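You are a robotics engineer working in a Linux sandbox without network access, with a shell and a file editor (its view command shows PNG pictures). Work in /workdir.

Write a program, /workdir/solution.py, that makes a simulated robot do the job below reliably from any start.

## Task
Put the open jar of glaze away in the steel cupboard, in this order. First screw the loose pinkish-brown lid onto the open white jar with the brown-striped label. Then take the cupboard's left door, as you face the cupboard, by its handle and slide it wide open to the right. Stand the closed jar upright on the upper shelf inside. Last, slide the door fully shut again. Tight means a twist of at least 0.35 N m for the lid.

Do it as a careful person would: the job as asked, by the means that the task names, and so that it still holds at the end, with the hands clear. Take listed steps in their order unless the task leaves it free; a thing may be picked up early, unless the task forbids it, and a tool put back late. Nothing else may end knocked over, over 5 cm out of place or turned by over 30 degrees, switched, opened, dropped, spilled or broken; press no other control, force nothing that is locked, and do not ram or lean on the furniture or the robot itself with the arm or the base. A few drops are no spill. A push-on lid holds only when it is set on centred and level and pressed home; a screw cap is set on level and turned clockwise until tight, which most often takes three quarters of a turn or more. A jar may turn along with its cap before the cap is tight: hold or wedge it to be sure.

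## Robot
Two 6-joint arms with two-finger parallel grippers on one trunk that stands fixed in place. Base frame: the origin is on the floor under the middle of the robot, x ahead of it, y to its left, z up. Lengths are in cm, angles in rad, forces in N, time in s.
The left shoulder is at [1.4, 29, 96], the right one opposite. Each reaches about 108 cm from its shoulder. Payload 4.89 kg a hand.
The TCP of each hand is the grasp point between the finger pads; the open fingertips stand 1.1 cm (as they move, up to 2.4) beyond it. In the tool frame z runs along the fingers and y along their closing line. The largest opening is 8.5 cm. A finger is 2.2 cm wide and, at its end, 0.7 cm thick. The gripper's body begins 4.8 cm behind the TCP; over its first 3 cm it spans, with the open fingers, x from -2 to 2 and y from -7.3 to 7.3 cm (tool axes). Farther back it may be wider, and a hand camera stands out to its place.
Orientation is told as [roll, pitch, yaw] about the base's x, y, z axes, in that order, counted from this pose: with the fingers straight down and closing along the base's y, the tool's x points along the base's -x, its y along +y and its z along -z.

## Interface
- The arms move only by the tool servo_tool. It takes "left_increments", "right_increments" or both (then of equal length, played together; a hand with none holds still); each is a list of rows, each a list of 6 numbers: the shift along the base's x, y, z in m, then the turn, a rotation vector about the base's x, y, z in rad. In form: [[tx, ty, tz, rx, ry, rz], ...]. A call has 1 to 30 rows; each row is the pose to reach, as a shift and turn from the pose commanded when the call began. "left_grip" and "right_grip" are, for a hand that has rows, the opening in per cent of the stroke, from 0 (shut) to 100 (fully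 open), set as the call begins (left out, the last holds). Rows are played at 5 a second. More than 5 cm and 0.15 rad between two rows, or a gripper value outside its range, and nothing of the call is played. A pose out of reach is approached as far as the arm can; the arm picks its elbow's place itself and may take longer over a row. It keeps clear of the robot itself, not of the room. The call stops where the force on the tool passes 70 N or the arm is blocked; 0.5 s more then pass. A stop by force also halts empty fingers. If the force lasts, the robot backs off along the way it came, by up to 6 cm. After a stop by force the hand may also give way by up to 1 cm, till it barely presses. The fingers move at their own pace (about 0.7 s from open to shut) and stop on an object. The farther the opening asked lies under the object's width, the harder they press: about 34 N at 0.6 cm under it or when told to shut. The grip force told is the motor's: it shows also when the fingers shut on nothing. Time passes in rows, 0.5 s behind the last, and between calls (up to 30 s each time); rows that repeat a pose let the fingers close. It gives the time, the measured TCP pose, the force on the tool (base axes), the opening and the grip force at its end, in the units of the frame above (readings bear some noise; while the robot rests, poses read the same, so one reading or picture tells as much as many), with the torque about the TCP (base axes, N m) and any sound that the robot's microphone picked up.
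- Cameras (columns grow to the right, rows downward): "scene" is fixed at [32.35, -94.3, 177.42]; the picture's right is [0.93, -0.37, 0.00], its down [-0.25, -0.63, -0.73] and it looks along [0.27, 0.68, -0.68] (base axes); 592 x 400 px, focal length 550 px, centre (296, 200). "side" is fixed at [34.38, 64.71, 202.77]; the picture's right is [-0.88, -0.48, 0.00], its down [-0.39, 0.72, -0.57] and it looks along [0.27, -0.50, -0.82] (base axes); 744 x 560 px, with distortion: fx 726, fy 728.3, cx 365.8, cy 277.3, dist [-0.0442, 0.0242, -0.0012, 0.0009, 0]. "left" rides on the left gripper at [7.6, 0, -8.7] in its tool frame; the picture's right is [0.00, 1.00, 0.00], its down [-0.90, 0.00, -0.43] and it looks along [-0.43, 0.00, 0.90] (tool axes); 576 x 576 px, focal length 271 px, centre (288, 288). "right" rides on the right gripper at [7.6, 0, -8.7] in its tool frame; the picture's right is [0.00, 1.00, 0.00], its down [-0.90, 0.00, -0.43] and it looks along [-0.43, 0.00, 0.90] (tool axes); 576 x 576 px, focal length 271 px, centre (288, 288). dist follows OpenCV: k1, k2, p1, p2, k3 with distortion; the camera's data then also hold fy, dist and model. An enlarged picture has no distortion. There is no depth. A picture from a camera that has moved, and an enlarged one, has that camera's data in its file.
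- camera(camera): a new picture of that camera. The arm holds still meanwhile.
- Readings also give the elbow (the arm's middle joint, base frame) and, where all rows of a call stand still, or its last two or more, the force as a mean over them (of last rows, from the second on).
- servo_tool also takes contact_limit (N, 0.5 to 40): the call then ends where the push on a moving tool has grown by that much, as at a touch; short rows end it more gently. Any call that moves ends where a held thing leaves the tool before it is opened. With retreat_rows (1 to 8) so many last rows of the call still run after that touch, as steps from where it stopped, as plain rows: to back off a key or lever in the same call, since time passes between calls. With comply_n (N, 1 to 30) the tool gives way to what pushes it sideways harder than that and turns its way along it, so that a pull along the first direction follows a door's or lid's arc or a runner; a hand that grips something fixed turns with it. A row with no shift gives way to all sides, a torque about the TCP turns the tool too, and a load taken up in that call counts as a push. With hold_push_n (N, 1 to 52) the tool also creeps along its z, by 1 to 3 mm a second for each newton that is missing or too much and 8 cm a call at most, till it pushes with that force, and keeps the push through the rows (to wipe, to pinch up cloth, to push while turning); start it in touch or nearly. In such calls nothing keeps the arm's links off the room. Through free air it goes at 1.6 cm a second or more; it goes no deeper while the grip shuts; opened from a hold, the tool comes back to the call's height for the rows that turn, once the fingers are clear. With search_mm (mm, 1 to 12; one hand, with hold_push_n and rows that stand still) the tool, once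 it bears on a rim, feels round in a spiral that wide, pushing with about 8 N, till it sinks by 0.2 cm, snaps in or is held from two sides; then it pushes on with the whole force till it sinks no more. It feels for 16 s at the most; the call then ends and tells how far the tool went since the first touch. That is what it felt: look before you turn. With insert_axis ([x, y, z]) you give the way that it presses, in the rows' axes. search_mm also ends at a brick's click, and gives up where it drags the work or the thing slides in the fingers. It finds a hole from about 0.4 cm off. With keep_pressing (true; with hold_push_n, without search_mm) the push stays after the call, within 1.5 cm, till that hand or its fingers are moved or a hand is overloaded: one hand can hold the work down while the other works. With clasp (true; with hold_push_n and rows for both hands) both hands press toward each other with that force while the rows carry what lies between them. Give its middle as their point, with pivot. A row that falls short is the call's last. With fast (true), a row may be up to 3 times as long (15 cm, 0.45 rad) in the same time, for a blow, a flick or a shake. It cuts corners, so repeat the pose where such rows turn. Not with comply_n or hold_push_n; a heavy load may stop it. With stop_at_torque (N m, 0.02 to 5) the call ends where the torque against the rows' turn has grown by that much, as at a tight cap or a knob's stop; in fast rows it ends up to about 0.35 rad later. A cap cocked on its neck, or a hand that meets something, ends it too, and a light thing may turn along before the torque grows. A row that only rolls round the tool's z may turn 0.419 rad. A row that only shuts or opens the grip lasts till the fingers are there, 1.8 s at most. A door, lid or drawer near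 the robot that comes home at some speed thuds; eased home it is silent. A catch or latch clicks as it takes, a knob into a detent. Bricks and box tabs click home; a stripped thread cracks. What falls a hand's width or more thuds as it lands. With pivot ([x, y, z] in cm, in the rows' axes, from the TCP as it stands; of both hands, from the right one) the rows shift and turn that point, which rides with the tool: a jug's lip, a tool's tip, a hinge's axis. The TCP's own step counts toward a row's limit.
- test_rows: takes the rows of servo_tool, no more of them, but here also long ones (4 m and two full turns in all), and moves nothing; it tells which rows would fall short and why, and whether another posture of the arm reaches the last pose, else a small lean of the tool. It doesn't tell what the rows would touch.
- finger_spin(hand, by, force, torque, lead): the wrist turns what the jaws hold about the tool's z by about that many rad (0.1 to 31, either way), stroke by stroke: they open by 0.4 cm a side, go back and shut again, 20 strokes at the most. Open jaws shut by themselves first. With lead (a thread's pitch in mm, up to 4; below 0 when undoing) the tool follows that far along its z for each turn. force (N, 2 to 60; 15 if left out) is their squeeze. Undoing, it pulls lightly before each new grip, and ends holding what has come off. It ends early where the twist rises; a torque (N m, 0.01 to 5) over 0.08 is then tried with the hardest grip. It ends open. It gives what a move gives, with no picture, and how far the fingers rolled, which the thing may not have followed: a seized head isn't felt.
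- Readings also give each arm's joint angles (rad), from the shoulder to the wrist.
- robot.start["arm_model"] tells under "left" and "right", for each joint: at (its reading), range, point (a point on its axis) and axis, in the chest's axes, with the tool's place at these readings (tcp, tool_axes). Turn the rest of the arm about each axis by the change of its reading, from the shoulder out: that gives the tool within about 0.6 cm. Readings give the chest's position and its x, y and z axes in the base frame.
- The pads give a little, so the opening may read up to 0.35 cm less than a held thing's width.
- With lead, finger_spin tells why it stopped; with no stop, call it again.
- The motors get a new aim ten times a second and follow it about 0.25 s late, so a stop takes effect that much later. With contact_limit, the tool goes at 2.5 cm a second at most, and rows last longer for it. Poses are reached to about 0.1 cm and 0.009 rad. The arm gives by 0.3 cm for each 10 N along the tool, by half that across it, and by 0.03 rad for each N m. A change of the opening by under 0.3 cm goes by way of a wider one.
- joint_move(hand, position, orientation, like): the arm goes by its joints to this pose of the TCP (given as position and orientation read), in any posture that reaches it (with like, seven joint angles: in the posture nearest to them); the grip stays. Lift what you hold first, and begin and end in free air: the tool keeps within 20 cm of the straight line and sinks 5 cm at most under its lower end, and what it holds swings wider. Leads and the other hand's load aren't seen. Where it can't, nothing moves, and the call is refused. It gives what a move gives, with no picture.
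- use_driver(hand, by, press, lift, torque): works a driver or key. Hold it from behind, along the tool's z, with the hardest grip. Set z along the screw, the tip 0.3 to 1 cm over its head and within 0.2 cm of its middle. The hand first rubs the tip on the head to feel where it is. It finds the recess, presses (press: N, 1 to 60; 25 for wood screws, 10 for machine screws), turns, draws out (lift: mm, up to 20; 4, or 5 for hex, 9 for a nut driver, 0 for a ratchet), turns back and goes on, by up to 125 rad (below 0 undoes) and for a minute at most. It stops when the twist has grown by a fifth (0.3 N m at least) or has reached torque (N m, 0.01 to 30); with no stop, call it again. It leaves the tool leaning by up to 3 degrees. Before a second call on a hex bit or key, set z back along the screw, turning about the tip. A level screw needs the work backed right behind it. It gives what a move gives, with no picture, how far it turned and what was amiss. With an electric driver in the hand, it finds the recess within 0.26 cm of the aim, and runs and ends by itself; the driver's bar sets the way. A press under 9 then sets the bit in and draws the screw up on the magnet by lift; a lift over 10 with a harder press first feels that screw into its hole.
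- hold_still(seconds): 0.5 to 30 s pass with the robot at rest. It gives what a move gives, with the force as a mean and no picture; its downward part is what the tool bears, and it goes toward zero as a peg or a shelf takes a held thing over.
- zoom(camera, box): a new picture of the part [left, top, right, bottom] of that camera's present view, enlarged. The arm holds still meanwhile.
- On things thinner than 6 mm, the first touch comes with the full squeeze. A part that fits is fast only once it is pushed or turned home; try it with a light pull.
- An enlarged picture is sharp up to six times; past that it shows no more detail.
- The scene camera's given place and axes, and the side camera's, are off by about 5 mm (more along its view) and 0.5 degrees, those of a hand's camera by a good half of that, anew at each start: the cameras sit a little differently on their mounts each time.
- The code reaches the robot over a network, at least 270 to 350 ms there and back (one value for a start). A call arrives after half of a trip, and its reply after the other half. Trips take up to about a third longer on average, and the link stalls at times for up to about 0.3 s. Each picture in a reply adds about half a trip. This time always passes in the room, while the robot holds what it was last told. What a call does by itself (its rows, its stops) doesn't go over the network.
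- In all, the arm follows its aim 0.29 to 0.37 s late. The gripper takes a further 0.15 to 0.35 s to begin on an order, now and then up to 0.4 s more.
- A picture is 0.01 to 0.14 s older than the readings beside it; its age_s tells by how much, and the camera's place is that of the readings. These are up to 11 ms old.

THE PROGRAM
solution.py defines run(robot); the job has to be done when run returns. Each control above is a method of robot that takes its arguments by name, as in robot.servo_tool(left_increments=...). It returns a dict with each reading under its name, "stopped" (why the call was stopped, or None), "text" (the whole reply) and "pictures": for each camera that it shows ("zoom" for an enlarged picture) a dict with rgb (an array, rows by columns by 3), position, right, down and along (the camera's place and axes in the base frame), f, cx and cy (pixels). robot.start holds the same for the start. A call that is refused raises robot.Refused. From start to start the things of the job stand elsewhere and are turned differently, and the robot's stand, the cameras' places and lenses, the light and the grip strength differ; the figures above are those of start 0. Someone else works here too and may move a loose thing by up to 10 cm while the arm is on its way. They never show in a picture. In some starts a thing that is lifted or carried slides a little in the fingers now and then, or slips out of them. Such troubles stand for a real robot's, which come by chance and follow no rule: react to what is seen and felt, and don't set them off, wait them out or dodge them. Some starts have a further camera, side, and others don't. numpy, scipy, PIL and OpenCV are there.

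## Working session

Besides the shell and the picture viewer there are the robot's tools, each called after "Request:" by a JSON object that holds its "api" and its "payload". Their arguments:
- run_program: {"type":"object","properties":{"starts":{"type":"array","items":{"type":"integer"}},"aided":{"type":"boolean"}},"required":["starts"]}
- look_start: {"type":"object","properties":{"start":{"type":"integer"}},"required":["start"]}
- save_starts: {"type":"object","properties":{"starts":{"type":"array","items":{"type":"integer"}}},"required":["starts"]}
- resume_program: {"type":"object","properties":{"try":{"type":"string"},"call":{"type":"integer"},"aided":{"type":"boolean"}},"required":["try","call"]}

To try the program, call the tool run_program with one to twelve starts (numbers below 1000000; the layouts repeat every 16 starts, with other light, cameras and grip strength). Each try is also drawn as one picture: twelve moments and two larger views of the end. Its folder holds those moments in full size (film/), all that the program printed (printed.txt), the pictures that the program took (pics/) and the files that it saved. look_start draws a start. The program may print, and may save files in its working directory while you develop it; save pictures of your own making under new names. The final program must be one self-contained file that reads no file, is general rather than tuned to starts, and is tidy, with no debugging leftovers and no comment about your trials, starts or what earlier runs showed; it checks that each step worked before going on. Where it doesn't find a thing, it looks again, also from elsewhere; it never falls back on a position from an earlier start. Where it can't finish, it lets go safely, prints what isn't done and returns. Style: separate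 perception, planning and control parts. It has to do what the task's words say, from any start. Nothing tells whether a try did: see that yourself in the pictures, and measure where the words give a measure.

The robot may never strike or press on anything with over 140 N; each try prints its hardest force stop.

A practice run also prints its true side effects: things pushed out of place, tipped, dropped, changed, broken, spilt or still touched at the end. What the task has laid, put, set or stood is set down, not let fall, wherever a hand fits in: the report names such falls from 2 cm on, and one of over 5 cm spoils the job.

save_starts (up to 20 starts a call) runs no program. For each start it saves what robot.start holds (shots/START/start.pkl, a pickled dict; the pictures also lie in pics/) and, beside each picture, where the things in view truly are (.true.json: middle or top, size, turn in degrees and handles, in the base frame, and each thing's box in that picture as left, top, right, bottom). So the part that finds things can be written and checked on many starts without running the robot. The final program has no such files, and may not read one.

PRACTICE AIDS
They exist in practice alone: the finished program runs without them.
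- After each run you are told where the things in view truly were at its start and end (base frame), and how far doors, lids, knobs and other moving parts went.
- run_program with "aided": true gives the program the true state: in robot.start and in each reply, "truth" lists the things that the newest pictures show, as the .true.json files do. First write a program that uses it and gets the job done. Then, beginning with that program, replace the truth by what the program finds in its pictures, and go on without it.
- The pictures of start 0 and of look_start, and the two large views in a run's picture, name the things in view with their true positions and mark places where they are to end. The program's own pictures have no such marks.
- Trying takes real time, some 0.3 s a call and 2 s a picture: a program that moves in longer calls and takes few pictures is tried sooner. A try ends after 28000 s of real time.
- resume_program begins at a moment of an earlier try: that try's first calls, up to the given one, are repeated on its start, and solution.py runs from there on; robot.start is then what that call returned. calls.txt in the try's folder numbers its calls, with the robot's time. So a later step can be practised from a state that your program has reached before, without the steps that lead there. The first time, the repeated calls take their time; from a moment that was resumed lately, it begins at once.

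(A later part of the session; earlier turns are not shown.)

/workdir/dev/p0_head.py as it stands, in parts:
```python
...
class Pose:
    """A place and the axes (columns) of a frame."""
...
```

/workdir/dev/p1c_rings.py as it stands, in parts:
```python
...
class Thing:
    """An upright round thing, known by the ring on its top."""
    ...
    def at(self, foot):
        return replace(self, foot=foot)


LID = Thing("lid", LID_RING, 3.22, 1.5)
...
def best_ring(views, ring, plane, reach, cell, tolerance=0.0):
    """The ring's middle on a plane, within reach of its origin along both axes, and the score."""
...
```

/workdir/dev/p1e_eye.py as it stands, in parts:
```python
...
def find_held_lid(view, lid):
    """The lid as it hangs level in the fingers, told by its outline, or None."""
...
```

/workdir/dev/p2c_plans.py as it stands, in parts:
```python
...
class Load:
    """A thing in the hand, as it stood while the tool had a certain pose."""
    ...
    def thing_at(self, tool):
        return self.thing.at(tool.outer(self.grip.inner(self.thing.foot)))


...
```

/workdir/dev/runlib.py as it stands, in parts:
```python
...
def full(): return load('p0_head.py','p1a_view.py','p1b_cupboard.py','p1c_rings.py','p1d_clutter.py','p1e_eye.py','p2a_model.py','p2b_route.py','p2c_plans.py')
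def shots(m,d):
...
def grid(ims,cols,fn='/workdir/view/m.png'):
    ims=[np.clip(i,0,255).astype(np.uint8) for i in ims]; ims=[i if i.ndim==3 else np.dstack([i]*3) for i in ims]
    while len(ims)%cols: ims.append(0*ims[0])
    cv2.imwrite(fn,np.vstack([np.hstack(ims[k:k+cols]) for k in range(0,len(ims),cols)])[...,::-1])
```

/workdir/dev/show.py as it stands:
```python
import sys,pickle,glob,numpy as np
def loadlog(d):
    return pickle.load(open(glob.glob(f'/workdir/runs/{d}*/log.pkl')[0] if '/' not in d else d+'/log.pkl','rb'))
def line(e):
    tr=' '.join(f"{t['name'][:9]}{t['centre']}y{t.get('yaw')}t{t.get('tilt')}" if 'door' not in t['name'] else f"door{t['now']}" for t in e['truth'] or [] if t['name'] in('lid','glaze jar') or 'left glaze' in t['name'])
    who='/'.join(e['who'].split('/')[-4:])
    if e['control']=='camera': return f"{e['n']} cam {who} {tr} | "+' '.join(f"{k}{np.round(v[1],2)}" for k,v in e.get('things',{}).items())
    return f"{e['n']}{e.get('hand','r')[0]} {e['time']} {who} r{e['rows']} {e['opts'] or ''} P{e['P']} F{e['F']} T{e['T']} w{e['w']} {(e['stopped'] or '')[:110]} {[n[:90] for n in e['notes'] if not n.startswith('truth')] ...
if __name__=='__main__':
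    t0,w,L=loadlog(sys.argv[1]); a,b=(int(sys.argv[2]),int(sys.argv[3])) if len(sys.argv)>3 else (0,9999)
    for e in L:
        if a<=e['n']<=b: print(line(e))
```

```bash
cd /workdir/dev; python3 twists.py 022_; python3 show.py 022_start2 | sed -n '30,140p' | cut -c1-260
```

```text
022_start10 grip 22.4 | taps 102.67 [rel 141 dz 5.6 t0] 
    w6.5 F2 1.50:T0.08/dz-0.09/F4,6 
    w6.43 F2 1.50:T0.08/dz-0.05/F8,4 
    w6.42 F5 1.37:T-0.21/dz-0.05/F1,0! 1.37:T0.09 1.40:T0.28 1.43:T0.21 1.46:T0.28 1.49:T0.39 1.52:T0.45 1.54:T0.45 1.57:T0.48 1.60:T0.55 [rel 242 dz 5.3 t0]
022_start12 grip 29.6 | taps 103.39 (F3.9 T[0.06, 0.09]) 102.59 [rel 74 dz 5.6 t0] 
    w6.49 F1 1.50:T0.07/dz-0.08/F6,6 
    w6.39 F1 1.50:T0.09/dz-0.07/F7,3 
    w6.42 F3 1.37:T-0.28/dz-0.03/F2,1! 1.37:T0.12 1.39:T0.29 1.43:T0.38 1.45:T0.32 1.48:T0.43 1.51:T0.47 1.54:T0.54 [rel 175 dz 5.3 t0]
022_start2 grip 28.6 | taps 103.38 (F3.2 T[0.09, -0.05]) 102.54 [rel 166 dz 5.6 t1] 
    w6.48 F4 1.49:T0.11/dz-0.24/F13,3 
    w6.37 F4 1.50:T0.09/dz-0.27/F10,4 
    w6.33 F2 1.26:T-0.3/dz-0.10/F0,1! 1.28:T0.12 1.30:T0.35 1.33:T0.4 1.36:T0.33 1.39:T0.48 1.42:T0.49 1.45:T0.51 1.48:T0.52 [rel 265 dz 5.3 t0]
30l 92.2 set_lid_on/take/approach/servo r7  P[73.36, 70.83, 95.56] F[0.2, -0.4, -1.0] T[-0.03, 0.03, 0.03] w7.93  
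31 cam close_jar/set_lid_on/take/approach glaze jar[60.9, 71.0, 95.6]y63.0t0 door0.0 lid[73.5, 70.7, 90.7]y-135.0t0 lid[79.2, 93.4, 100.9]y-45.0t0 | lid[73.39 70.78 90.  ] jar[60.79 70.88 90.  ]
32l 95.5 take/approach/feel/servo r9 {'contact_limit': 5.0} P[73.46, 70.73, 92.1] F[-0.6, 0.0, 0.0] T[0.01, 0.0, 0.01] w7.93  
33l 98.0 take/grip/set_opening/servo r6 {'left_grip': 0.0} P[73.46, 70.74, 92.13] F[-0.3, 0.2, -0.5] T[0.03, 0.04, 0.01] w6.44  
34l 99.6 set_lid_on/_c/carry/servo r2  P[73.54, 70.66, 92.96] F[0.6, -0.4, 0.7] T[-0.01, 0.02, 0.02] w6.44  
35 cam close_jar/set_lid_on/_c glaze jar[60.9, 71.0, 95.6]y63.0t0 door0.0 lid[73.6, 70.7, 91.6]y-135.0t0 lid[79.2, 93.4, 100.9]y-45.0t0 | jar[60.79 70.88 90.  ]
36l 103.1 set_lid_on/_c/carry/servo r9  P[73.55, 70.76, 107.04] F[-0.7, 0.6, 0.6] T[0.03, -0.02, -0.01] w6.44  
37 cam close_jar/set_lid_on/_c glaze jar[60.9, 71.0, 95.6]y63.0t0 door0.0 lid[73.6, 70.8, 105.7]y-135.0t0 lid[79.2, 93.4, 100.9]y-45.0t0 | jar[60.79 70.88 90.  ]
38l 106.2 travel/go/follow/servo r7  P[56.86, 70.77, 107.03] F[-0.6, 0.1, -0.5] T[0.02, 0.01, -0.01] w6.36  
39 cam close_jar/set_lid_on glaze jar[60.9, 71.0, 95.6]y63.0t0 door0.0 lid[56.9, 70.8, 105.7]y-131.0t0 lid[79.2, 93.4, 100.9]y-45.0t0 | jar[60.79 70.88 90.  ]
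40l 108.8 close_jar/set_lid_on/seat_lid/servo r4  P[60.75, 71.08, 105.12] F[0.6, -0.1, 0.8] T[0.0, -0.01, 0.02] w6.36  
41l 110.5 seat_lid/set_down/feel/servo r4 {'contact_limit': 3.0} P[60.77, 70.84, 103.95] F[-0.3, 0.6, -0.4] T[0.02, 0.0, 0.01] w6.36  
42l 112.7 seat_lid/set_down/feel/servo r24 {'contact_limit': 3.0} P[60.82, 70.88, 103.38] F[-0.4, 0.4, 0.7] T[0.0, -0.03, -0.02] w6.36 stopped in row 7 (left hand): the force on the tool changed by as much as was asked; the commanded pose now li 
43l 114.3 close_jar/set_lid_on/seat_lid/servo r2  P[60.82, 70.89, 103.36] F[-0.8, -0.7, 3.2] T[0.09, -0.05, -0.01] w6.36  
44l 115.9 close_jar/set_lid_on/seat_lid/servo r2  P[60.81, 70.89, 103.78] F[-0.5, -0.4, 0.7] T[-0.02, -0.01, 0.0] w6.36  
45l 117.2 seat_lid/set_down/feel/servo r2 {'contact_limit': 3.0} P[60.87, 71.0, 103.91] F[-0.5, -0.2, -0.6] T[-0.01, 0.02, 0.0] w6.36  
46l 120.2 seat_lid/set_down/feel/servo r23 {'contact_limit': 3.0} P[60.88, 70.98, 102.54] F[0.5, -1.1, 0.4] T[0.02, 0.01, -0.01] w6.36 stopped in row 11 (left hand): the force on the tool changed by as much as was asked; the commanded pose now l 
47l 122.7 set_lid_on/release/set_opening/servo r6 {'left_grip': 92.35294117647058} P[60.88, 70.98, 102.55] F[0.0, -0.1, -0.1] T[-0.02, -0.01, 0.02] w7.89  
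48l 124.7 close_jar/set_lid_on/servo r4  P[60.83, 70.96, 107.63] F[-0.1, 0.3, 0.3] T[0.0, 0.0, 0.04] w7.89  
49l 135.6 travel/go/follow/servo r28  P[67.68, 65.7, 106.97] F[0.0, -0.1, -0.1] T[-0.01, -0.01, 0.0] w7.89  
50l 142.4 travel/go/follow/servo r28  P[54.02, 57.87, 108.91] F[-0.6, -0.4, -0.2] T[0.01, 0.04, -0.03] w7.89  
51l 144.9 approach/travel/set_opening/servo r6 {'left_grip': 100.0} P[53.95, 57.98, 108.93] F[-0.4, -0.4, -0.1] T[0.02, -0.02, -0.01] w8.47  
52 cam close_jar/hold_jar/take/approach glaze jar[61.0, 70.9, 95.6]y63.0t0 door0.0 lid[61.0, 70.9, 101.2]y-131.0t0 lid[79.2, 93.4, 100.9]y-45.0t0 | jar[60.83 70.92 90.  ]
53l 148.4 hold_jar/take/approach/servo r9  P[57.61, 64.26, 96.62] F[0.5, -0.9, -0.8] T[0.0, -0.02, -0.01] w8.47  
54 cam close_jar/hold_jar/take/approach glaze jar[61.0, 70.9, 95.6]y63.0t0 door0.0 lid[61.0, 70.9, 101.2]y-131.0t0 lid[79.2, 93.4, 100.9]y-45.0t0 | jar[61.1  71.02 90.  ]
55l 153.2 take/approach/feel/servo r17 {'contact_limit': 5.0} P[60.79, 70.44, 94.59] F[-0.6, 0.3, 0.5] T[0.01, -0.03, 0.01] w8.47  
56l 155.7 take/grip/set_opening/servo r6 {'left_grip': 0.0} P[60.77, 70.44, 94.62] F[-0.2, -1.2, -0.6] T[-0.01, 0.0, 0.04] w7.55  
57l 157.6 hold_jar/_c/carry/servo r3  P[60.73, 70.49, 97.56] F[0.5, -0.2, -4.3] T[-0.02, 0.0, 0.0] w7.55  
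58 cam close_jar/hold_jar/_c glaze jar[61.0, 71.0, 98.6]y62.0t0 door0.0 lid[61.0, 71.0, 104.1]y-131.0t0 lid[79.2, 93.4, 100.9]y-45.0t0 | 
59l 161.9 hold_jar/_c/carry/servo r13  P[67.38, 49.38, 97.48] F[0.4, -0.4, -4.5] T[0.02, 0.03, 0.01] w7.55  
60 cam close_jar/hold_jar/_c glaze jar[67.7, 49.7, 97.7]y40.0t0 door0.0 lid[67.7, 49.7, 103.3]y-154.0t0 | 
61l 165.9 hold_jar/_c/carry/servo r12  P[66.12, 27.57, 97.4] F[-0.6, -0.2, -3.8] T[0.03, 0.0, -0.01] w7.55  
62 cam close_jar/hold_jar/_c glaze jar[66.5, 27.8, 97.7]y19.0t1 door0.0 lid[66.5, 27.7, 103.3]y-175.0t1 | 
63l 170.2 hold_jar/_c/carry/servo r13  P[57.24, 7.35, 97.46] F[0.3, -0.5, -4.8] T[0.03, 0.03, -0.04] w7.55  
64 cam close_jar/hold_jar/_c glaze jar[57.7, 7.4, 97.8]y-2.0t1 door0.0 lid[57.6, 7.4, 103.3]y165.0t1 | 
65l 174.5 hold_jar/_c/carry/servo r13  P[41.79, -8.37, 97.61] F[-0.8, -1.2, -3.4] T[0.02, 0.02, 0.04] w7.55  
66 cam close_jar/hold_jar/_c glaze jar[42.2, -8.5, 97.9]y-22.0t1 door0.0 lid[42.1, -8.5, 103.5]y144.0t1 | 
67r 179.8 travel/go/follow/servo r18  P[42.25, -8.46, 109.79] F[0.2, -0.1, 0.1] T[-0.04, 0.0, 0.01] w8.53  
68r 182.3 approach/travel/set_opening/servo r6 {'right_grip': 92.35294117647058} P[42.27, -8.48, 109.79] F[0.2, 0.4, 0.2] T[0.01, -0.02, 0.01] w7.89  
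69 cam close_jar/screw_lid/approach glaze jar[42.2, -8.5, 97.9]y-22.0t1 door0.0 lid[42.1, -8.5, 103.5]y144.0t1 | jar[42.23 -8.53 93.  ]
70r 186.2 screw_lid/approach/feel/servo r12 {'contact_limit': 5.0} P[41.81, -8.94, 105.21] F[-0.1, -0.4, -0.3] T[0.0, -0.01, 0.03] w7.89  
71r 188.7 screw_lid/grip/set_opening/servo r6 {'right_grip': 0.0} P[41.73, -8.85, 105.29] F[-1.2, 3.5, 1.3] T[0.13, 0.03, -0.01] w6.48  
72r 193.6 screw_lid/screw_stroke/twist/servo r16 {'stop_at_torque': 0.2, 'hold_push_n': 5.0} P[41.86, -8.64, 105.05] F[0.2, 13.3, 3.3] T[0.41, -0.18, 0.11] w6.48  
73r 195.9 screw_lid/release/set_opening/servo r6 {'right_grip': 92.35294117647058} P[41.82, -8.98, 104.72] F[0.3, 0.1, 0.7] T[-0.02, 0.01, 0.02] w7.89  
74r 200.1 close_jar/screw_lid/servo r15  P[41.81, -8.83, 105.27] F[0.1, 0.6, -0.3] T[0.01, 0.01, -0.03] w7.89  
75r 202.8 screw_lid/grip/set_opening/servo r6 {'right_grip': 0.0} P[41.8, -8.82, 105.33] F[-0.6, 3.8, -0.4] T[-0.04, -0.05, 0.03] w6.37  
76r 207.1 screw_lid/screw_stroke/twist/servo r16 {'stop_at_torque': 0.2, 'hold_push_n': 5.0} P[41.86, -8.53, 105.06] F[0.9, 9.9, 4.4] T[0.29, -0.16, 0.09] w6.37  
77r 209.8 screw_lid/release/set_opening/servo r6 {'right_grip': 92.35294117647058} P[41.82, -8.82, 104.85] F[1.0, 0.4, 0.1] T[0.0, 0.02, -0.03] w7.86  
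78r 214.0 close_jar/screw_lid/servo r15  P[41.85, -8.83, 105.29] F[-1.5, 0.9, 0.5] T[0.01, -0.02, 0.02] w7.86  
79r 216.7 screw_lid/grip/set_opening/servo r6 {'right_grip': 0.0} P[41.84, -8.77, 105.35] F[-1.4, 0.9, 3.1] T[0.01, -0.04, 0.01] w6.33  
80r 220.6 screw_lid/screw_stroke/twist/servo r16 {'stop_at_torque': 0.2, 'hold_push_n': 5.0} P[41.84, -8.59, 105.25] F[0.3, 0.3, 1.2] T[0.06, -0.03, -0.3] w6.33 stopped in row 16 (right hand): the torque grew by the amount asked; the commanded pose is now the 
81r 221.8 screw_lid/screw_stroke/twist/servo r2 {'stop_at_torque': 1.04} P[41.85, -8.6, 105.26] F[0.4, -0.2, 0.5] T[-0.02, 0.01, 0.12] w6.33  
82r 223.1 screw_lid/screw_stroke/twist/servo r2 {'stop_at_torque': 1.04} P[41.85, -8.61, 105.21] F[0.9, 0.2, 0.1] T[-0.07, -0.04, 0.35] w6.33  
83r 224.4 screw_lid/screw_stroke/twist/servo r2 {'stop_at_torque': 1.04} P[41.86, -8.61, 105.2] F[-0.1, -1.0, 0.0] T[0.08, 0.03, 0.4] w6.33  
84r 225.8 screw_lid/screw_stroke/twist/servo r2 {'stop_at_torque': 1.04} P[41.87, -8.61, 105.2] F[0.2, -0.5, 0.8] T[-0.08, 0.03, 0.33] w6.38  
85r 227.1 screw_lid/screw_stroke/twist/servo r2 {'stop_at_torque': 1.04} P[41.86, -8.58, 105.22] F[-1.3, 0.1, 1.0] T[0.09, 0.1, 0.48] w6.38  
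86r 228.3 screw_lid/screw_stroke/twist/servo r2 {'stop_at_torque': 1.04} P[41.84, -8.56, 105.24] F[-1.2, -0.6, 1.4] T[0.08, 0.09, 0.49] w6.38  
87r 229.7 screw_lid/screw_stroke/twist/servo r2 {'stop_at_torque': 1.04} P[41.84, -8.54, 105.25] F[-0.1, 0.2, -0.5] T[0.14, 0.01, 0.51] w6.38  
88r 230.9 screw_lid/screw_stroke/twist/servo r2 {'stop_at_torque': 1.04} P[41.85, -8.54, 105.25] F[-0.6, -0.8, 0.8] T[0.04, 0.08, 0.52] w6.38  
89r 233.7 screw_lid/release/set_opening/servo r6 {'right_grip': 92.35294117647058} P[41.83, -8.52, 105.25] F[-0.5, 0.4, 0.5] T[0.04, -0.01, -0.03] w7.85  
90r 236.3 let_go/let_go/_back_off/servo r7  P[41.78, -8.7, 113.21] F[0.4, 0.4, -0.7] T[-0.03, -0.01, 0.0] w7.85  
91r 240.9 rest/go/follow/servo r17  P[32.89, -54.2, 123.32] F[-0.2, 0.4, 0.4] T[0.01, 0.01, 0.06] w7.85  
92l 247.7 _l/let_go/let_go/servo r28  P[66.36, 32.93, 97.52] F[-0.4, 0.7, -4.0] T[-0.01, 0.0, 0.03] w7.55  
93l 253.5 _l/let_go/let_go/servo r23  P[60.73, 70.56, 95.7] F[0.2, -0.8, -3.5] T[0.02, 0.03, 0.0] w7.55  
94l 254.8 let_go/set_down/feel/servo r2 {'contact_limit': 3.0} P[60.79, 70.36, 95.86] F[-0.5, 0.1, -3.5] T[-0.03, 0.02, -0.03] w7.55  
95l 256.9 let_go/set_down/feel/servo r24 {'contact_limit': 3.0} P[60.76, 70.4, 95.35] F[0.2, -0.3, -3.3] T[-0.01, 0.01, 0.02] w7.55 stopped in row 7 (left hand): the force on the tool changed by as much as was asked; the commanded pose now li 
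96l 259.4 let_go/release/set_opening/servo r6 {'left_grip': 100.0} P[60.76, 70.41, 95.36] F[0.1, 0.4, -0.3] T[0.01, -0.05, -0.02] w8.49  
97l 262.0 let_go/let_go/_back_off/servo r7  P[57.23, 63.62, 97.71] F[0.7, 0.0, -0.1] T[0.02, 0.01, 0.0] w8.49  
98 cam close_jar/_l glaze jar[61.0, 70.8, 95.6]y60.0t0 door0.0 lid[61.0, 70.8, 100.9]y-35.0t0 lid[79.2, 93.4, 100.9]y-45.0t0 | jar[60.93 70.79 90.86]
99l 269.8 travel/go/follow/servo r28  P[40.52, 100.38, 108.52] F[-1.0, 0.5, -0.6] T[0.01, 0.03, -0.03] w8.49  
100l 275.8 travel/go/follow/servo r24  P[22.02, 87.41, 63.19] F[-0.1, 0.7, 0.4] T[-0.03, -0.01, -0.01] w8.49  
101l 278.5 slide_door/travel/set_opening/servo r6 {'left_grip': 47.05882352941176} P[22.0, 87.42, 63.21] F[-0.2, -1.0, -0.4] T[-0.01, 0.01, -0.01] w4.04  
102l 282.6 slide_door/feel/servo r16 {'contact_limit': 5.0} P[27.04, 92.45, 63.23] F[-0.4, -0.2, 0.1] T[-0.03, 0.01, -0.02] w4.04  
103l 285.3 slide_door/grip/set_opening/servo r6 {'left_grip': 0.0} P[27.19, 92.26, 63.22] F[5.5, -4.5, 0.8] T[-0.05, 0.08, 0.02] w1.08  
104l 291.1 slide_door/servo r23  P[56.84, 62.6, 63.21] F[0.0, 1.2, -0.2] T[0.02, -0.02, 0.14] w1.08  
105l 296.8 slide_door/feel/servo r28 {'contact_limit': 8.0} P[58.32, 61.15, 63.22] F[-1.2, 0.4, -0.4] T[-0.05, 0.14, 0.01] w1.08 stopped in row 24 (left hand): the force on the tool changed by as much as was asked; the commanded pose now l 
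106l 299.3 slide_door/release/set_opening/servo r6 {'left_grip': 47.05882352941176} P[58.32, 61.15, 63.22] F[-0.2, -0.7, 0.5] T[0.01, -0.02, -0.02] w4.03  
107l 301.3 slide_door/servo r4  P[53.36, 56.1, 63.33] F[0.2, -0.5, -0.3] T[-0.03, 0.01, -0.03] w4.03  
108l 309.6 travel/go/follow/servo r28  P[55.48, 55.7, 100.64] F[-0.3, -0.2, 0.1] T[-0.01, 0.02, 0.0] w4.03  
109l 311.8 travel/go/follow/servo r5  P[54.47, 58.5, 109.01] F[-0.2, -0.2, 0.0] T[0.0, 0.01, 0.02] w4.03  
110l 314.7 approach/travel/set_opening/servo r6 {'left_grip': 100.0} P[54.43, 58.52, 108.96] F[0.3, -0.3, 0.3] T[0.0, 0.0, -0.01] w8.54  
111 cam shelve_jar/take/approach glaze jar[61.0, 70.8, 95.6]y60.0t0 door44.0 lid[61.0, 70.8, 100.9]y-35.0t0 lid[79.2, 93.4, 100.9]y-45.0t0 | jar[60.93 70.79 90.86]
112l 316.8 shelve_jar/take/approach/servo r2  P[54.44, 58.51, 108.96] F[0.7, 0.2, 1.0] T[0.0, -0.04, 0.02] w8.54  
113l 319.4 travel/go/follow/servo r3  P[54.09, 57.47, 109.03] F[0.2, 0.1, -0.5] T[0.0, 0.0, -0.03] w8.54  
114 cam shelve_jar/take/approach glaze jar[61.0, 70.8, 95.6]y60.0t0 door44.0 lid[61.0, 70.8, 100.9]y-35.0t0 lid[79.2, 93.4, 100.9]y-45.0t0 | jar[60.51 69.81 90.86]
115l 322.5 shelve_jar/take/approach/servo r7  P[57.24, 63.44, 101.15] F[-0.4, 0.6, 0.5] T[0.02, 0.01, 0.01] w8.54  
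116 cam shelve_jar/take/approach glaze jar[61.0, 70.8, 95.6]y60.0t0 door44.0 lid[61.0, 70.8, 100.9]y-35.0t0 lid[79.2, 93.4, 100.9]y-45.0t0 | jar[60.54 69.71 90.86]
117l 324.9 let_go/let_go/_back_off/servo r3  P[56.17, 61.43, 102.29] F[-0.2, -0.7, 0.1] T[-0.03, 0.03, -0.01] w8.54  
118 cam _l glaze jar[61.0, 70.8, 95.6]y60.0t0 door44.0 lid[61.0, 70.8, 100.9]y-35.0t0 lid[79.2, 93.4, 100.9]y-45.0t0 | jar[60.54 69.71 90.86]
119l 332.3 travel/go/follow/servo r28  P[69.34, 50.56, 124.52] F[-0.5, 0.0, 0.2] T[-0.01, 0.03, -0.02] w8.54  
120l 334.5 travel/go/follow/servo r5  P[67.81, 48.45, 127.93] F[-0.3, -0.5, -0.7] T[0.0, 0.01, 0.0] w8.54  
121 cam shelve_jar/survey glaze jar[61.0, 70.8, 95.6]y60.0t0 door44.0 lid[61.0, 70.8, 100.9]y-35.0t0 | jar[60.54 69.71 90.86]
122l 337.3 shelve_jar/survey/servo r6  P[58.06, 58.46, 128.95] F[0.4, 0.8, 0.5] T[0.0, -0.02, 0.01] w8.54  
123 cam shelve_jar/survey glaze jar[61.0, 70.8, 95.6]y60.0t0 door44.0 lid[61.0, 70.8, 100.9]y-35.0t0 | jar[60.54 69.71 90.86]
124l 340.2 shelve_jar/survey/servo r6  P[47.29, 67.44, 127.06] F[-0.7, 0.6, 0.6] T[-0.04, 0.0, 0.02] w8.54  
125 cam shelve_jar/survey glaze jar[61.0, 70.8, 95.6]y60.0t0 door44.0 lid[61.0, 70.8, 100.9]y-35.0t0 | jar[60.54 69.71 90.86]
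126l 343.1 shelve_jar/survey/servo r6  P[60.79, 65.44, 119.9] F[-0.1, -0.3, -0.6] T[0.01, -0.02, 0.01] w8.54  
127 cam shelve_jar/survey glaze jar[61.0, 70.8, 95.6]y60.0t0 door44.0 lid[61.0, 70.8, 100.9]y-35.0t0 lid[79.2, 93.4, 100.9]y-45.0t0 | jar[60.54 69.71 90.86]
128l 356.8 travel/go/follow/servo r28  P[56.49, 59.73, 109.7] F[0.7, 1.4, 0.2] T[0.01, 0.01, 0.03] w8.54  
129l 358.8 travel/go/follow/servo r4  P[54.56, 58.75, 109.09] F[0.4, -0.4, -0.8] T[-0.04, 0.01, 0.01] w8.54  
130 cam shelve_jar/take/approach glaze jar[61.0, 70.8, 95.6]y60.0t0 door44.0 lid[61.0, 70.8, 100.9]y-35.0t0 lid[79.2, 93.4, 100.9]y-45.0t0 | jar[61.03 70.99 90.  ]
131l 361.9 shelve_jar/take/approach/servo r7  P[57.55, 64.03, 100.34] F[0.0, 0.6, -0.1] T[0.03, -0.01, 0.05] w8.54  
132 cam shelve_jar/take/approach glaze jar[61.0, 70.8, 95.6]y60.0t0 door44.0 lid[61.0, 70.8, 100.9]y-35.0t0 lid[79.2, 93.4, 100.9]y-45.0t0 | jar[60.94 70.47 90.  ]
133l 366.9 take/approach/feel/servo r18 {'contact_limit': 5.0} P[60.7, 70.24, 96.98] F[0.9, 0.0, -0.3] T[0.01, -0.01, 0.01] w8.54  
134l 369.6 take/grip/set_opening/servo r6 {'left_grip': 0.0} P[60.71, 70.26, 97.0] F[-0.3, 0.4, 0.4] T[-0.03, 0.02, -0.01] w7.56  
135l 371.4 move_jar/_c/carry/servo r3  P[60.76, 70.08, 99.95] F[-0.3, 0.2, -4.0] T[-0.05, -0.02, 0.01] w7.56  
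136 cam shelve_jar/move_jar/_c glaze jar[61.1, 70.6, 98.6]y60.0t0 door44.0 lid[61.1, 70.7, 103.9]y-35.0t0 lid[79.2, 93.4, 100.9]y-45.0t0 | 
137l 375.0 move_jar/_c/carry/servo r9  P[53.35, 56.23, 99.97] F[-0.7, 0.8, -4.3] T[0.02, 0.01, -0.01] w7.56  
138 cam shelve_jar/move_jar/_c glaze jar[53.6, 56.8, 98.6]y60.0t0 door44.0 lid[53.6, 56.8, 103.9]y-35.0t0 | 
139l 378.4 move_jar/_c/carry/servo r9  P[42.6, 66.9, 99.98] F[0.1, 0.7, -4.1] T[-0.01, -0.01, -0.03] w7.56  
140 cam shelve_jar/move_jar/_c glaze jar[42.7, 67.5, 98.6]y77.0t1 door44.0 lid[42.7, 67.6, 103.9]y-18.0t1 | 
```

```bash
cd /workdir; ls runs | tr '\n' ' '; echo; cat dev/x_tight.py; for d in runs/01[5-9]* runs/02[01]*; do [ -f $d/printed.txt ] && grep -l -i "tight\|torq" $d/printed.txt; done; ls runs/022_start2; cat runs/022_start2/printed.txt
```

```text
002_start2 003_start0 004_start5 005_start5 006_start5 007_start5 008_start5 009_start2 009_start7 010_start16 010_start19 010_start20 010_start27 010_start28 010_start29 010_start33 010_start34 010_start38 010_start46 010_start47 010_start56 011_start5 012_start5 013_start5 014_start5 015_start0 015_start2 015_start5 016_start1 016_start10 016_start11 016_start12 016_start13 016_start14 016_start15 016_start3 016_start4 016_start6 016_start8 016_start9 017_start12 018_start12 019_start5 020_start5 021_start5 022_start10 022_start12 022_start2 
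def _measure(self,again):
    h=self.hand; o=[x for x in self.hands if x is not h][0]
    def tr(tag):
        t=self.body.call('camera',camera=h.name)['truth']; j=[x for x in t if x['name']=='glaze jar'][0]; l=[x for x in t if x['name']=='lid' and abs(x['centre'][0]-j['centre'][0])<2][0]
        return f"{tag} rel {(l['yaw']-j['yaw'])%360} jar {j['yaw']}"
    self.look_at(self.jar); print(tr('after press'))
    J=self.jar.foot; room=replace(self.room,parked=h.arm.balls(h.joints,8.5))
    for hd in (-0.5,-0.7,-0.3,-0.9):
        G=Pose(J+5*UP,tool_axes(hd,0.35,math.pi)).backed(0.3); q=o.arm.solve([G.backed(14),G.backed(7),G])
        if q is not None: break
    print(hd,room.without(self.jar).clearance(o.arm,q))
    top=Pose(self.jar.top+0.9*UP,tool_axes(hd,math.pi/2)); q2=h.arm.solve([top.backed(5)])
    if q2 is None or abs(q2[0,5])>2.2: top=Pose(top.point,tool_axes(hd+0.9,math.pi/2)); q2=h.arm.solve([top.backed(5)])
    h.follow([h.joints,q2[0]]); h.set_opening(7.85)
    room=replace(self.room,parked=h.arm.balls(h.joints,8.5))
    o.follow(Router(room,o.arm,o.joints,q[0],8.5).corners()); print('touch',o.feel([G])); o.set_opening(0); print(o.opening)
    self.look_at(self.jar); top=Pose(self.jar.top+0.9*UP,top.axes)
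    print('touch',h.feel([top.backed(3),top])); h.set_opening(0); print(h.opening,h.pose.point,h.force,h.torque,tr('held'))
    y0=h.pose.heading
    for k in range(14):
        h.servo([[0,0,0,0,0,-0.0125]]*1+[[0,0,0,0,0,-0.0125]]*3)
        print(round(math.degrees(math.remainder(y0-h.pose.heading,math.tau)),1),h.torque[2],o.torque[2],h.force[2],tr(''))
    raise SystemExit
Job.open_door=_measure
runs/015_start0/printed.txt
runs/015_start2/printed.txt
runs/016_start10/printed.txt
runs/016_start11/printed.txt
runs/016_start15/printed.txt
runs/016_start3/printed.txt
runs/016_start8/printed.txt
runs/016_start9/printed.txt
runs/017_start12/printed.txt
calls.txt
film
film.png
log.pkl
pics
printed.txt
solution.py
  [setback after entry 116 ]
Could not stand the jar on the shelf: the jar is not where it was.
The jar is closed and put away, and the door is shut.
```

```bash
cd /workdir/dev; cat > t40.py <<'EOF'
from runlib import *
import sys,time
m=full()
def find_hanging(view, thing, r=0.25):
    fits=[m.best_ring([view], thing.ring, m.Pose(thing.top + rise * m.UP, np.eye(3)), (r,r), 0.05) for rise in np.arange(-3.0, 1.0, 0.1)]
    top, score = max(fits, key=lambda fit: fit[1])
    return top,score
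for d in sys.argv[1:]:
  for v in shots(m,d):
    e=v.e
    if not v.lid: continue
    true=np.array(v.lid['centre'])+(0,0,0.75)
    if e.get('load') and e['load'][0]=='jar' and abs(e['load'][1]-11.3)>0.01:
        n,h,f,P,A=e['load']; th=m.Load(m.Thing('jar',m.LID_RING,3.78,h,f),m.Pose(P,A)).thing_at(v.tool)
    elif 'screw_lid/approach' in v.who:
        h,f=e['things']['jar']; th=m.Thing('jar',m.LID_RING,3.78,h,f)
    else: continue
    t=time.time(); top,s=find_hanging(v,th); t=time.time()-t
    l=m.find_held_lid(v,m.LID.at(top-1.5*m.UP))
    print(d,v.n,v.who[-25:],'belief',(th.top-true).round(2),'ring',(top-true).round(2),round(s,2),'outline',l and (l.top-true).round(2),round(t,2))
EOF
python3 t40.py 022_start2 022_start10 022_start12
```

```text
022_start2 58 close_jar/hold_jar/_c belief [-0.08 -0.16  0.16] ring [-0.14 -0.23 -0.04] 0.77 outline [ 0.02  0.07 -0.03] 0.52
022_start2 60 close_jar/hold_jar/_c belief [-0.03 -0.08  0.88] ring [-0.17 -0.24 -0.02] 0.64 outline [-0.26 -0.56  0.24] 0.41
022_start2 62 close_jar/hold_jar/_c belief [-0.01  0.03  0.8 ] ring [-0.23 -0.08 -0.1 ] 0.54 outline None 0.52
022_start2 64 close_jar/hold_jar/_c belief [ 0.04 -0.06  0.86] ring [-0.19 -0.05 -0.14] 0.37 outline None 0.44
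022_start2 66 close_jar/hold_jar/_c belief [ 0.07 -0.02  0.81] ring [-0.06  0.1  -0.39] 0.38 outline [-0.19  0.    0.4 ] 0.54
022_start2 69 se_jar/screw_lid/approach belief [ 0.13 -0.03  0.7 ] ring [-0.12 -0.26  0.6 ] 0.58 outline [-0.32 -0.33  0.97] 0.43
022_start2 136 shelve_jar/move_jar/_c belief [-0.15 -0.26 -0.05] ring [-0.04 -0.07 -0.15] 1.0 outline [-0.04 -0.08 -0.02] 0.4
022_start2 138 shelve_jar/move_jar/_c belief [-0.06 -0.21 -0.03] ring [ 0.05 -0.01 -0.13] 1.0 outline [ 0.04 -0.04  0.02] 0.48
022_start2 140 shelve_jar/move_jar/_c belief [ 0.01 -0.35 -0.02] ring [-0.   -0.1  -0.12] 0.97 outline [-0.   -0.09  0.03] 0.4
022_start2 142 shelve_jar/move_jar/_c belief [-0.06 -0.19  0.02] ring [-0.01  0.06 -0.08] 0.97 outline [-0.05  0.02  0.07] 0.48
022_start2 144 shelve_jar/move_jar/_c belief [-0.03 -0.13 -0.01] ring [ 0.05  0.07 -0.21] 0.95 outline [ 0.04  0.02 -0.01] 0.41
022_start2 146 shelve_jar/move_jar/_c belief [-0.01 -0.21 -0.08] ring [-0.03  0.04 -0.28] 0.81 outline [-0.05 -0.01 -0.09] 0.49
022_start10 40 se_jar/screw_lid/approach belief [-0.16 -0.05  0.  ] ring [-0.21 -0.2   0.1 ] 0.98 outline [-0.25 -0.23  0.37] 0.41
022_start10 86 shelve_jar/move_jar/_c belief [-0.45  0.1   0.15] ring [-0.2   0.02  0.05] 0.77 outline [-0.1  -0.01  0.08] 0.4
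022_start10 88 shelve_jar/move_jar/_c belief [-0.39  0.04  0.15] ring [-0.14 -0.03 -0.05] 0.97 outline [-0.14 -0.05  0.1 ] 0.41
022_start10 90 shelve_jar/move_jar/_c belief [-0.42 -0.02  0.16] ring [-0.17 -0.07  0.06] 0.84 outline [-0.07 -0.07  0.09] 0.4
022_start10 92 shelve_jar/move_jar/_c belief [-0.33  0.02  0.16] ring [-0.1  -0.08  0.06] 0.86 outline [-0.1  -0.08  0.13] 0.41
022_start10 94 shelve_jar/move_jar/_c belief [-0.41  0.    0.09] ring [-0.16  0.   -0.01] 0.83 outline [-0.08 -0.01  0.03] 0.42
022_start10 96 shelve_jar/move_jar/_c belief [-0.44 -0.    0.07] ring [-0.19 -0.05 -0.13] 0.77 outline [-0.11 -0.05 -0.05] 0.41
022_start12 59 se_jar/screw_lid/approach belief [-0.13  0.05  0.  ] ring [-0.2  -0.03  0.1 ] 1.0 outline [-0.21 -0.04  0.33] 0.4
022_start12 102 shelve_jar/move_jar/_c belief [-0.23 -0.11 -0.09] ring [ 0.02 -0.03 -0.19] 0.98 outline [ 0.01 -0.05 -0.01] 0.4
022_start12 104 shelve_jar/move_jar/_c belief [-0.24  0.08 -0.08] ring [-0.01  0.07 -0.18] 0.99 outline [-0.05  0.05  0.01] 0.49
022_start12 106 shelve_jar/move_jar/_c belief [-2.91  0.33  0.34] ring [-2.95  0.43 -0.96] 0.19 outline [-3.02  0.43 -0.79] 0.41
022_start12 108 shelve_jar/move_jar/_c belief [-2.96  0.38  0.36] ring [-2.87  0.42 -0.84] 0.19 outline [-3.07  0.49 -0.64] 0.49
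022_start12 110 shelve_jar/move_jar/_c belief [-0.26  0.06 -0.02] ring [-0.01  0.02 -0.12] 0.9 outline [-0.01  0.    0.04] 0.4
022_start12 112 shelve_jar/move_jar/_c belief [-0.22 -0.02 -0.04] ring [ 0.   -0.04 -0.14] 0.82 outline [-0.06 -0.    0.01] 0.49
```

```bash
cd /workdir/dev; cat > t41.py <<'EOF'
from runlib import *
import sys
m=full()
d=sys.argv[1]; ns=list(map(int,sys.argv[2:]))
ims=[v.rgb for v in shots(m,d) if v.n in ns]
grid(ims,min(3,len(ims)))
EOF
python3 t41.py 022_start2 58 60 66 69 136 144
```

```text
(no output)
```

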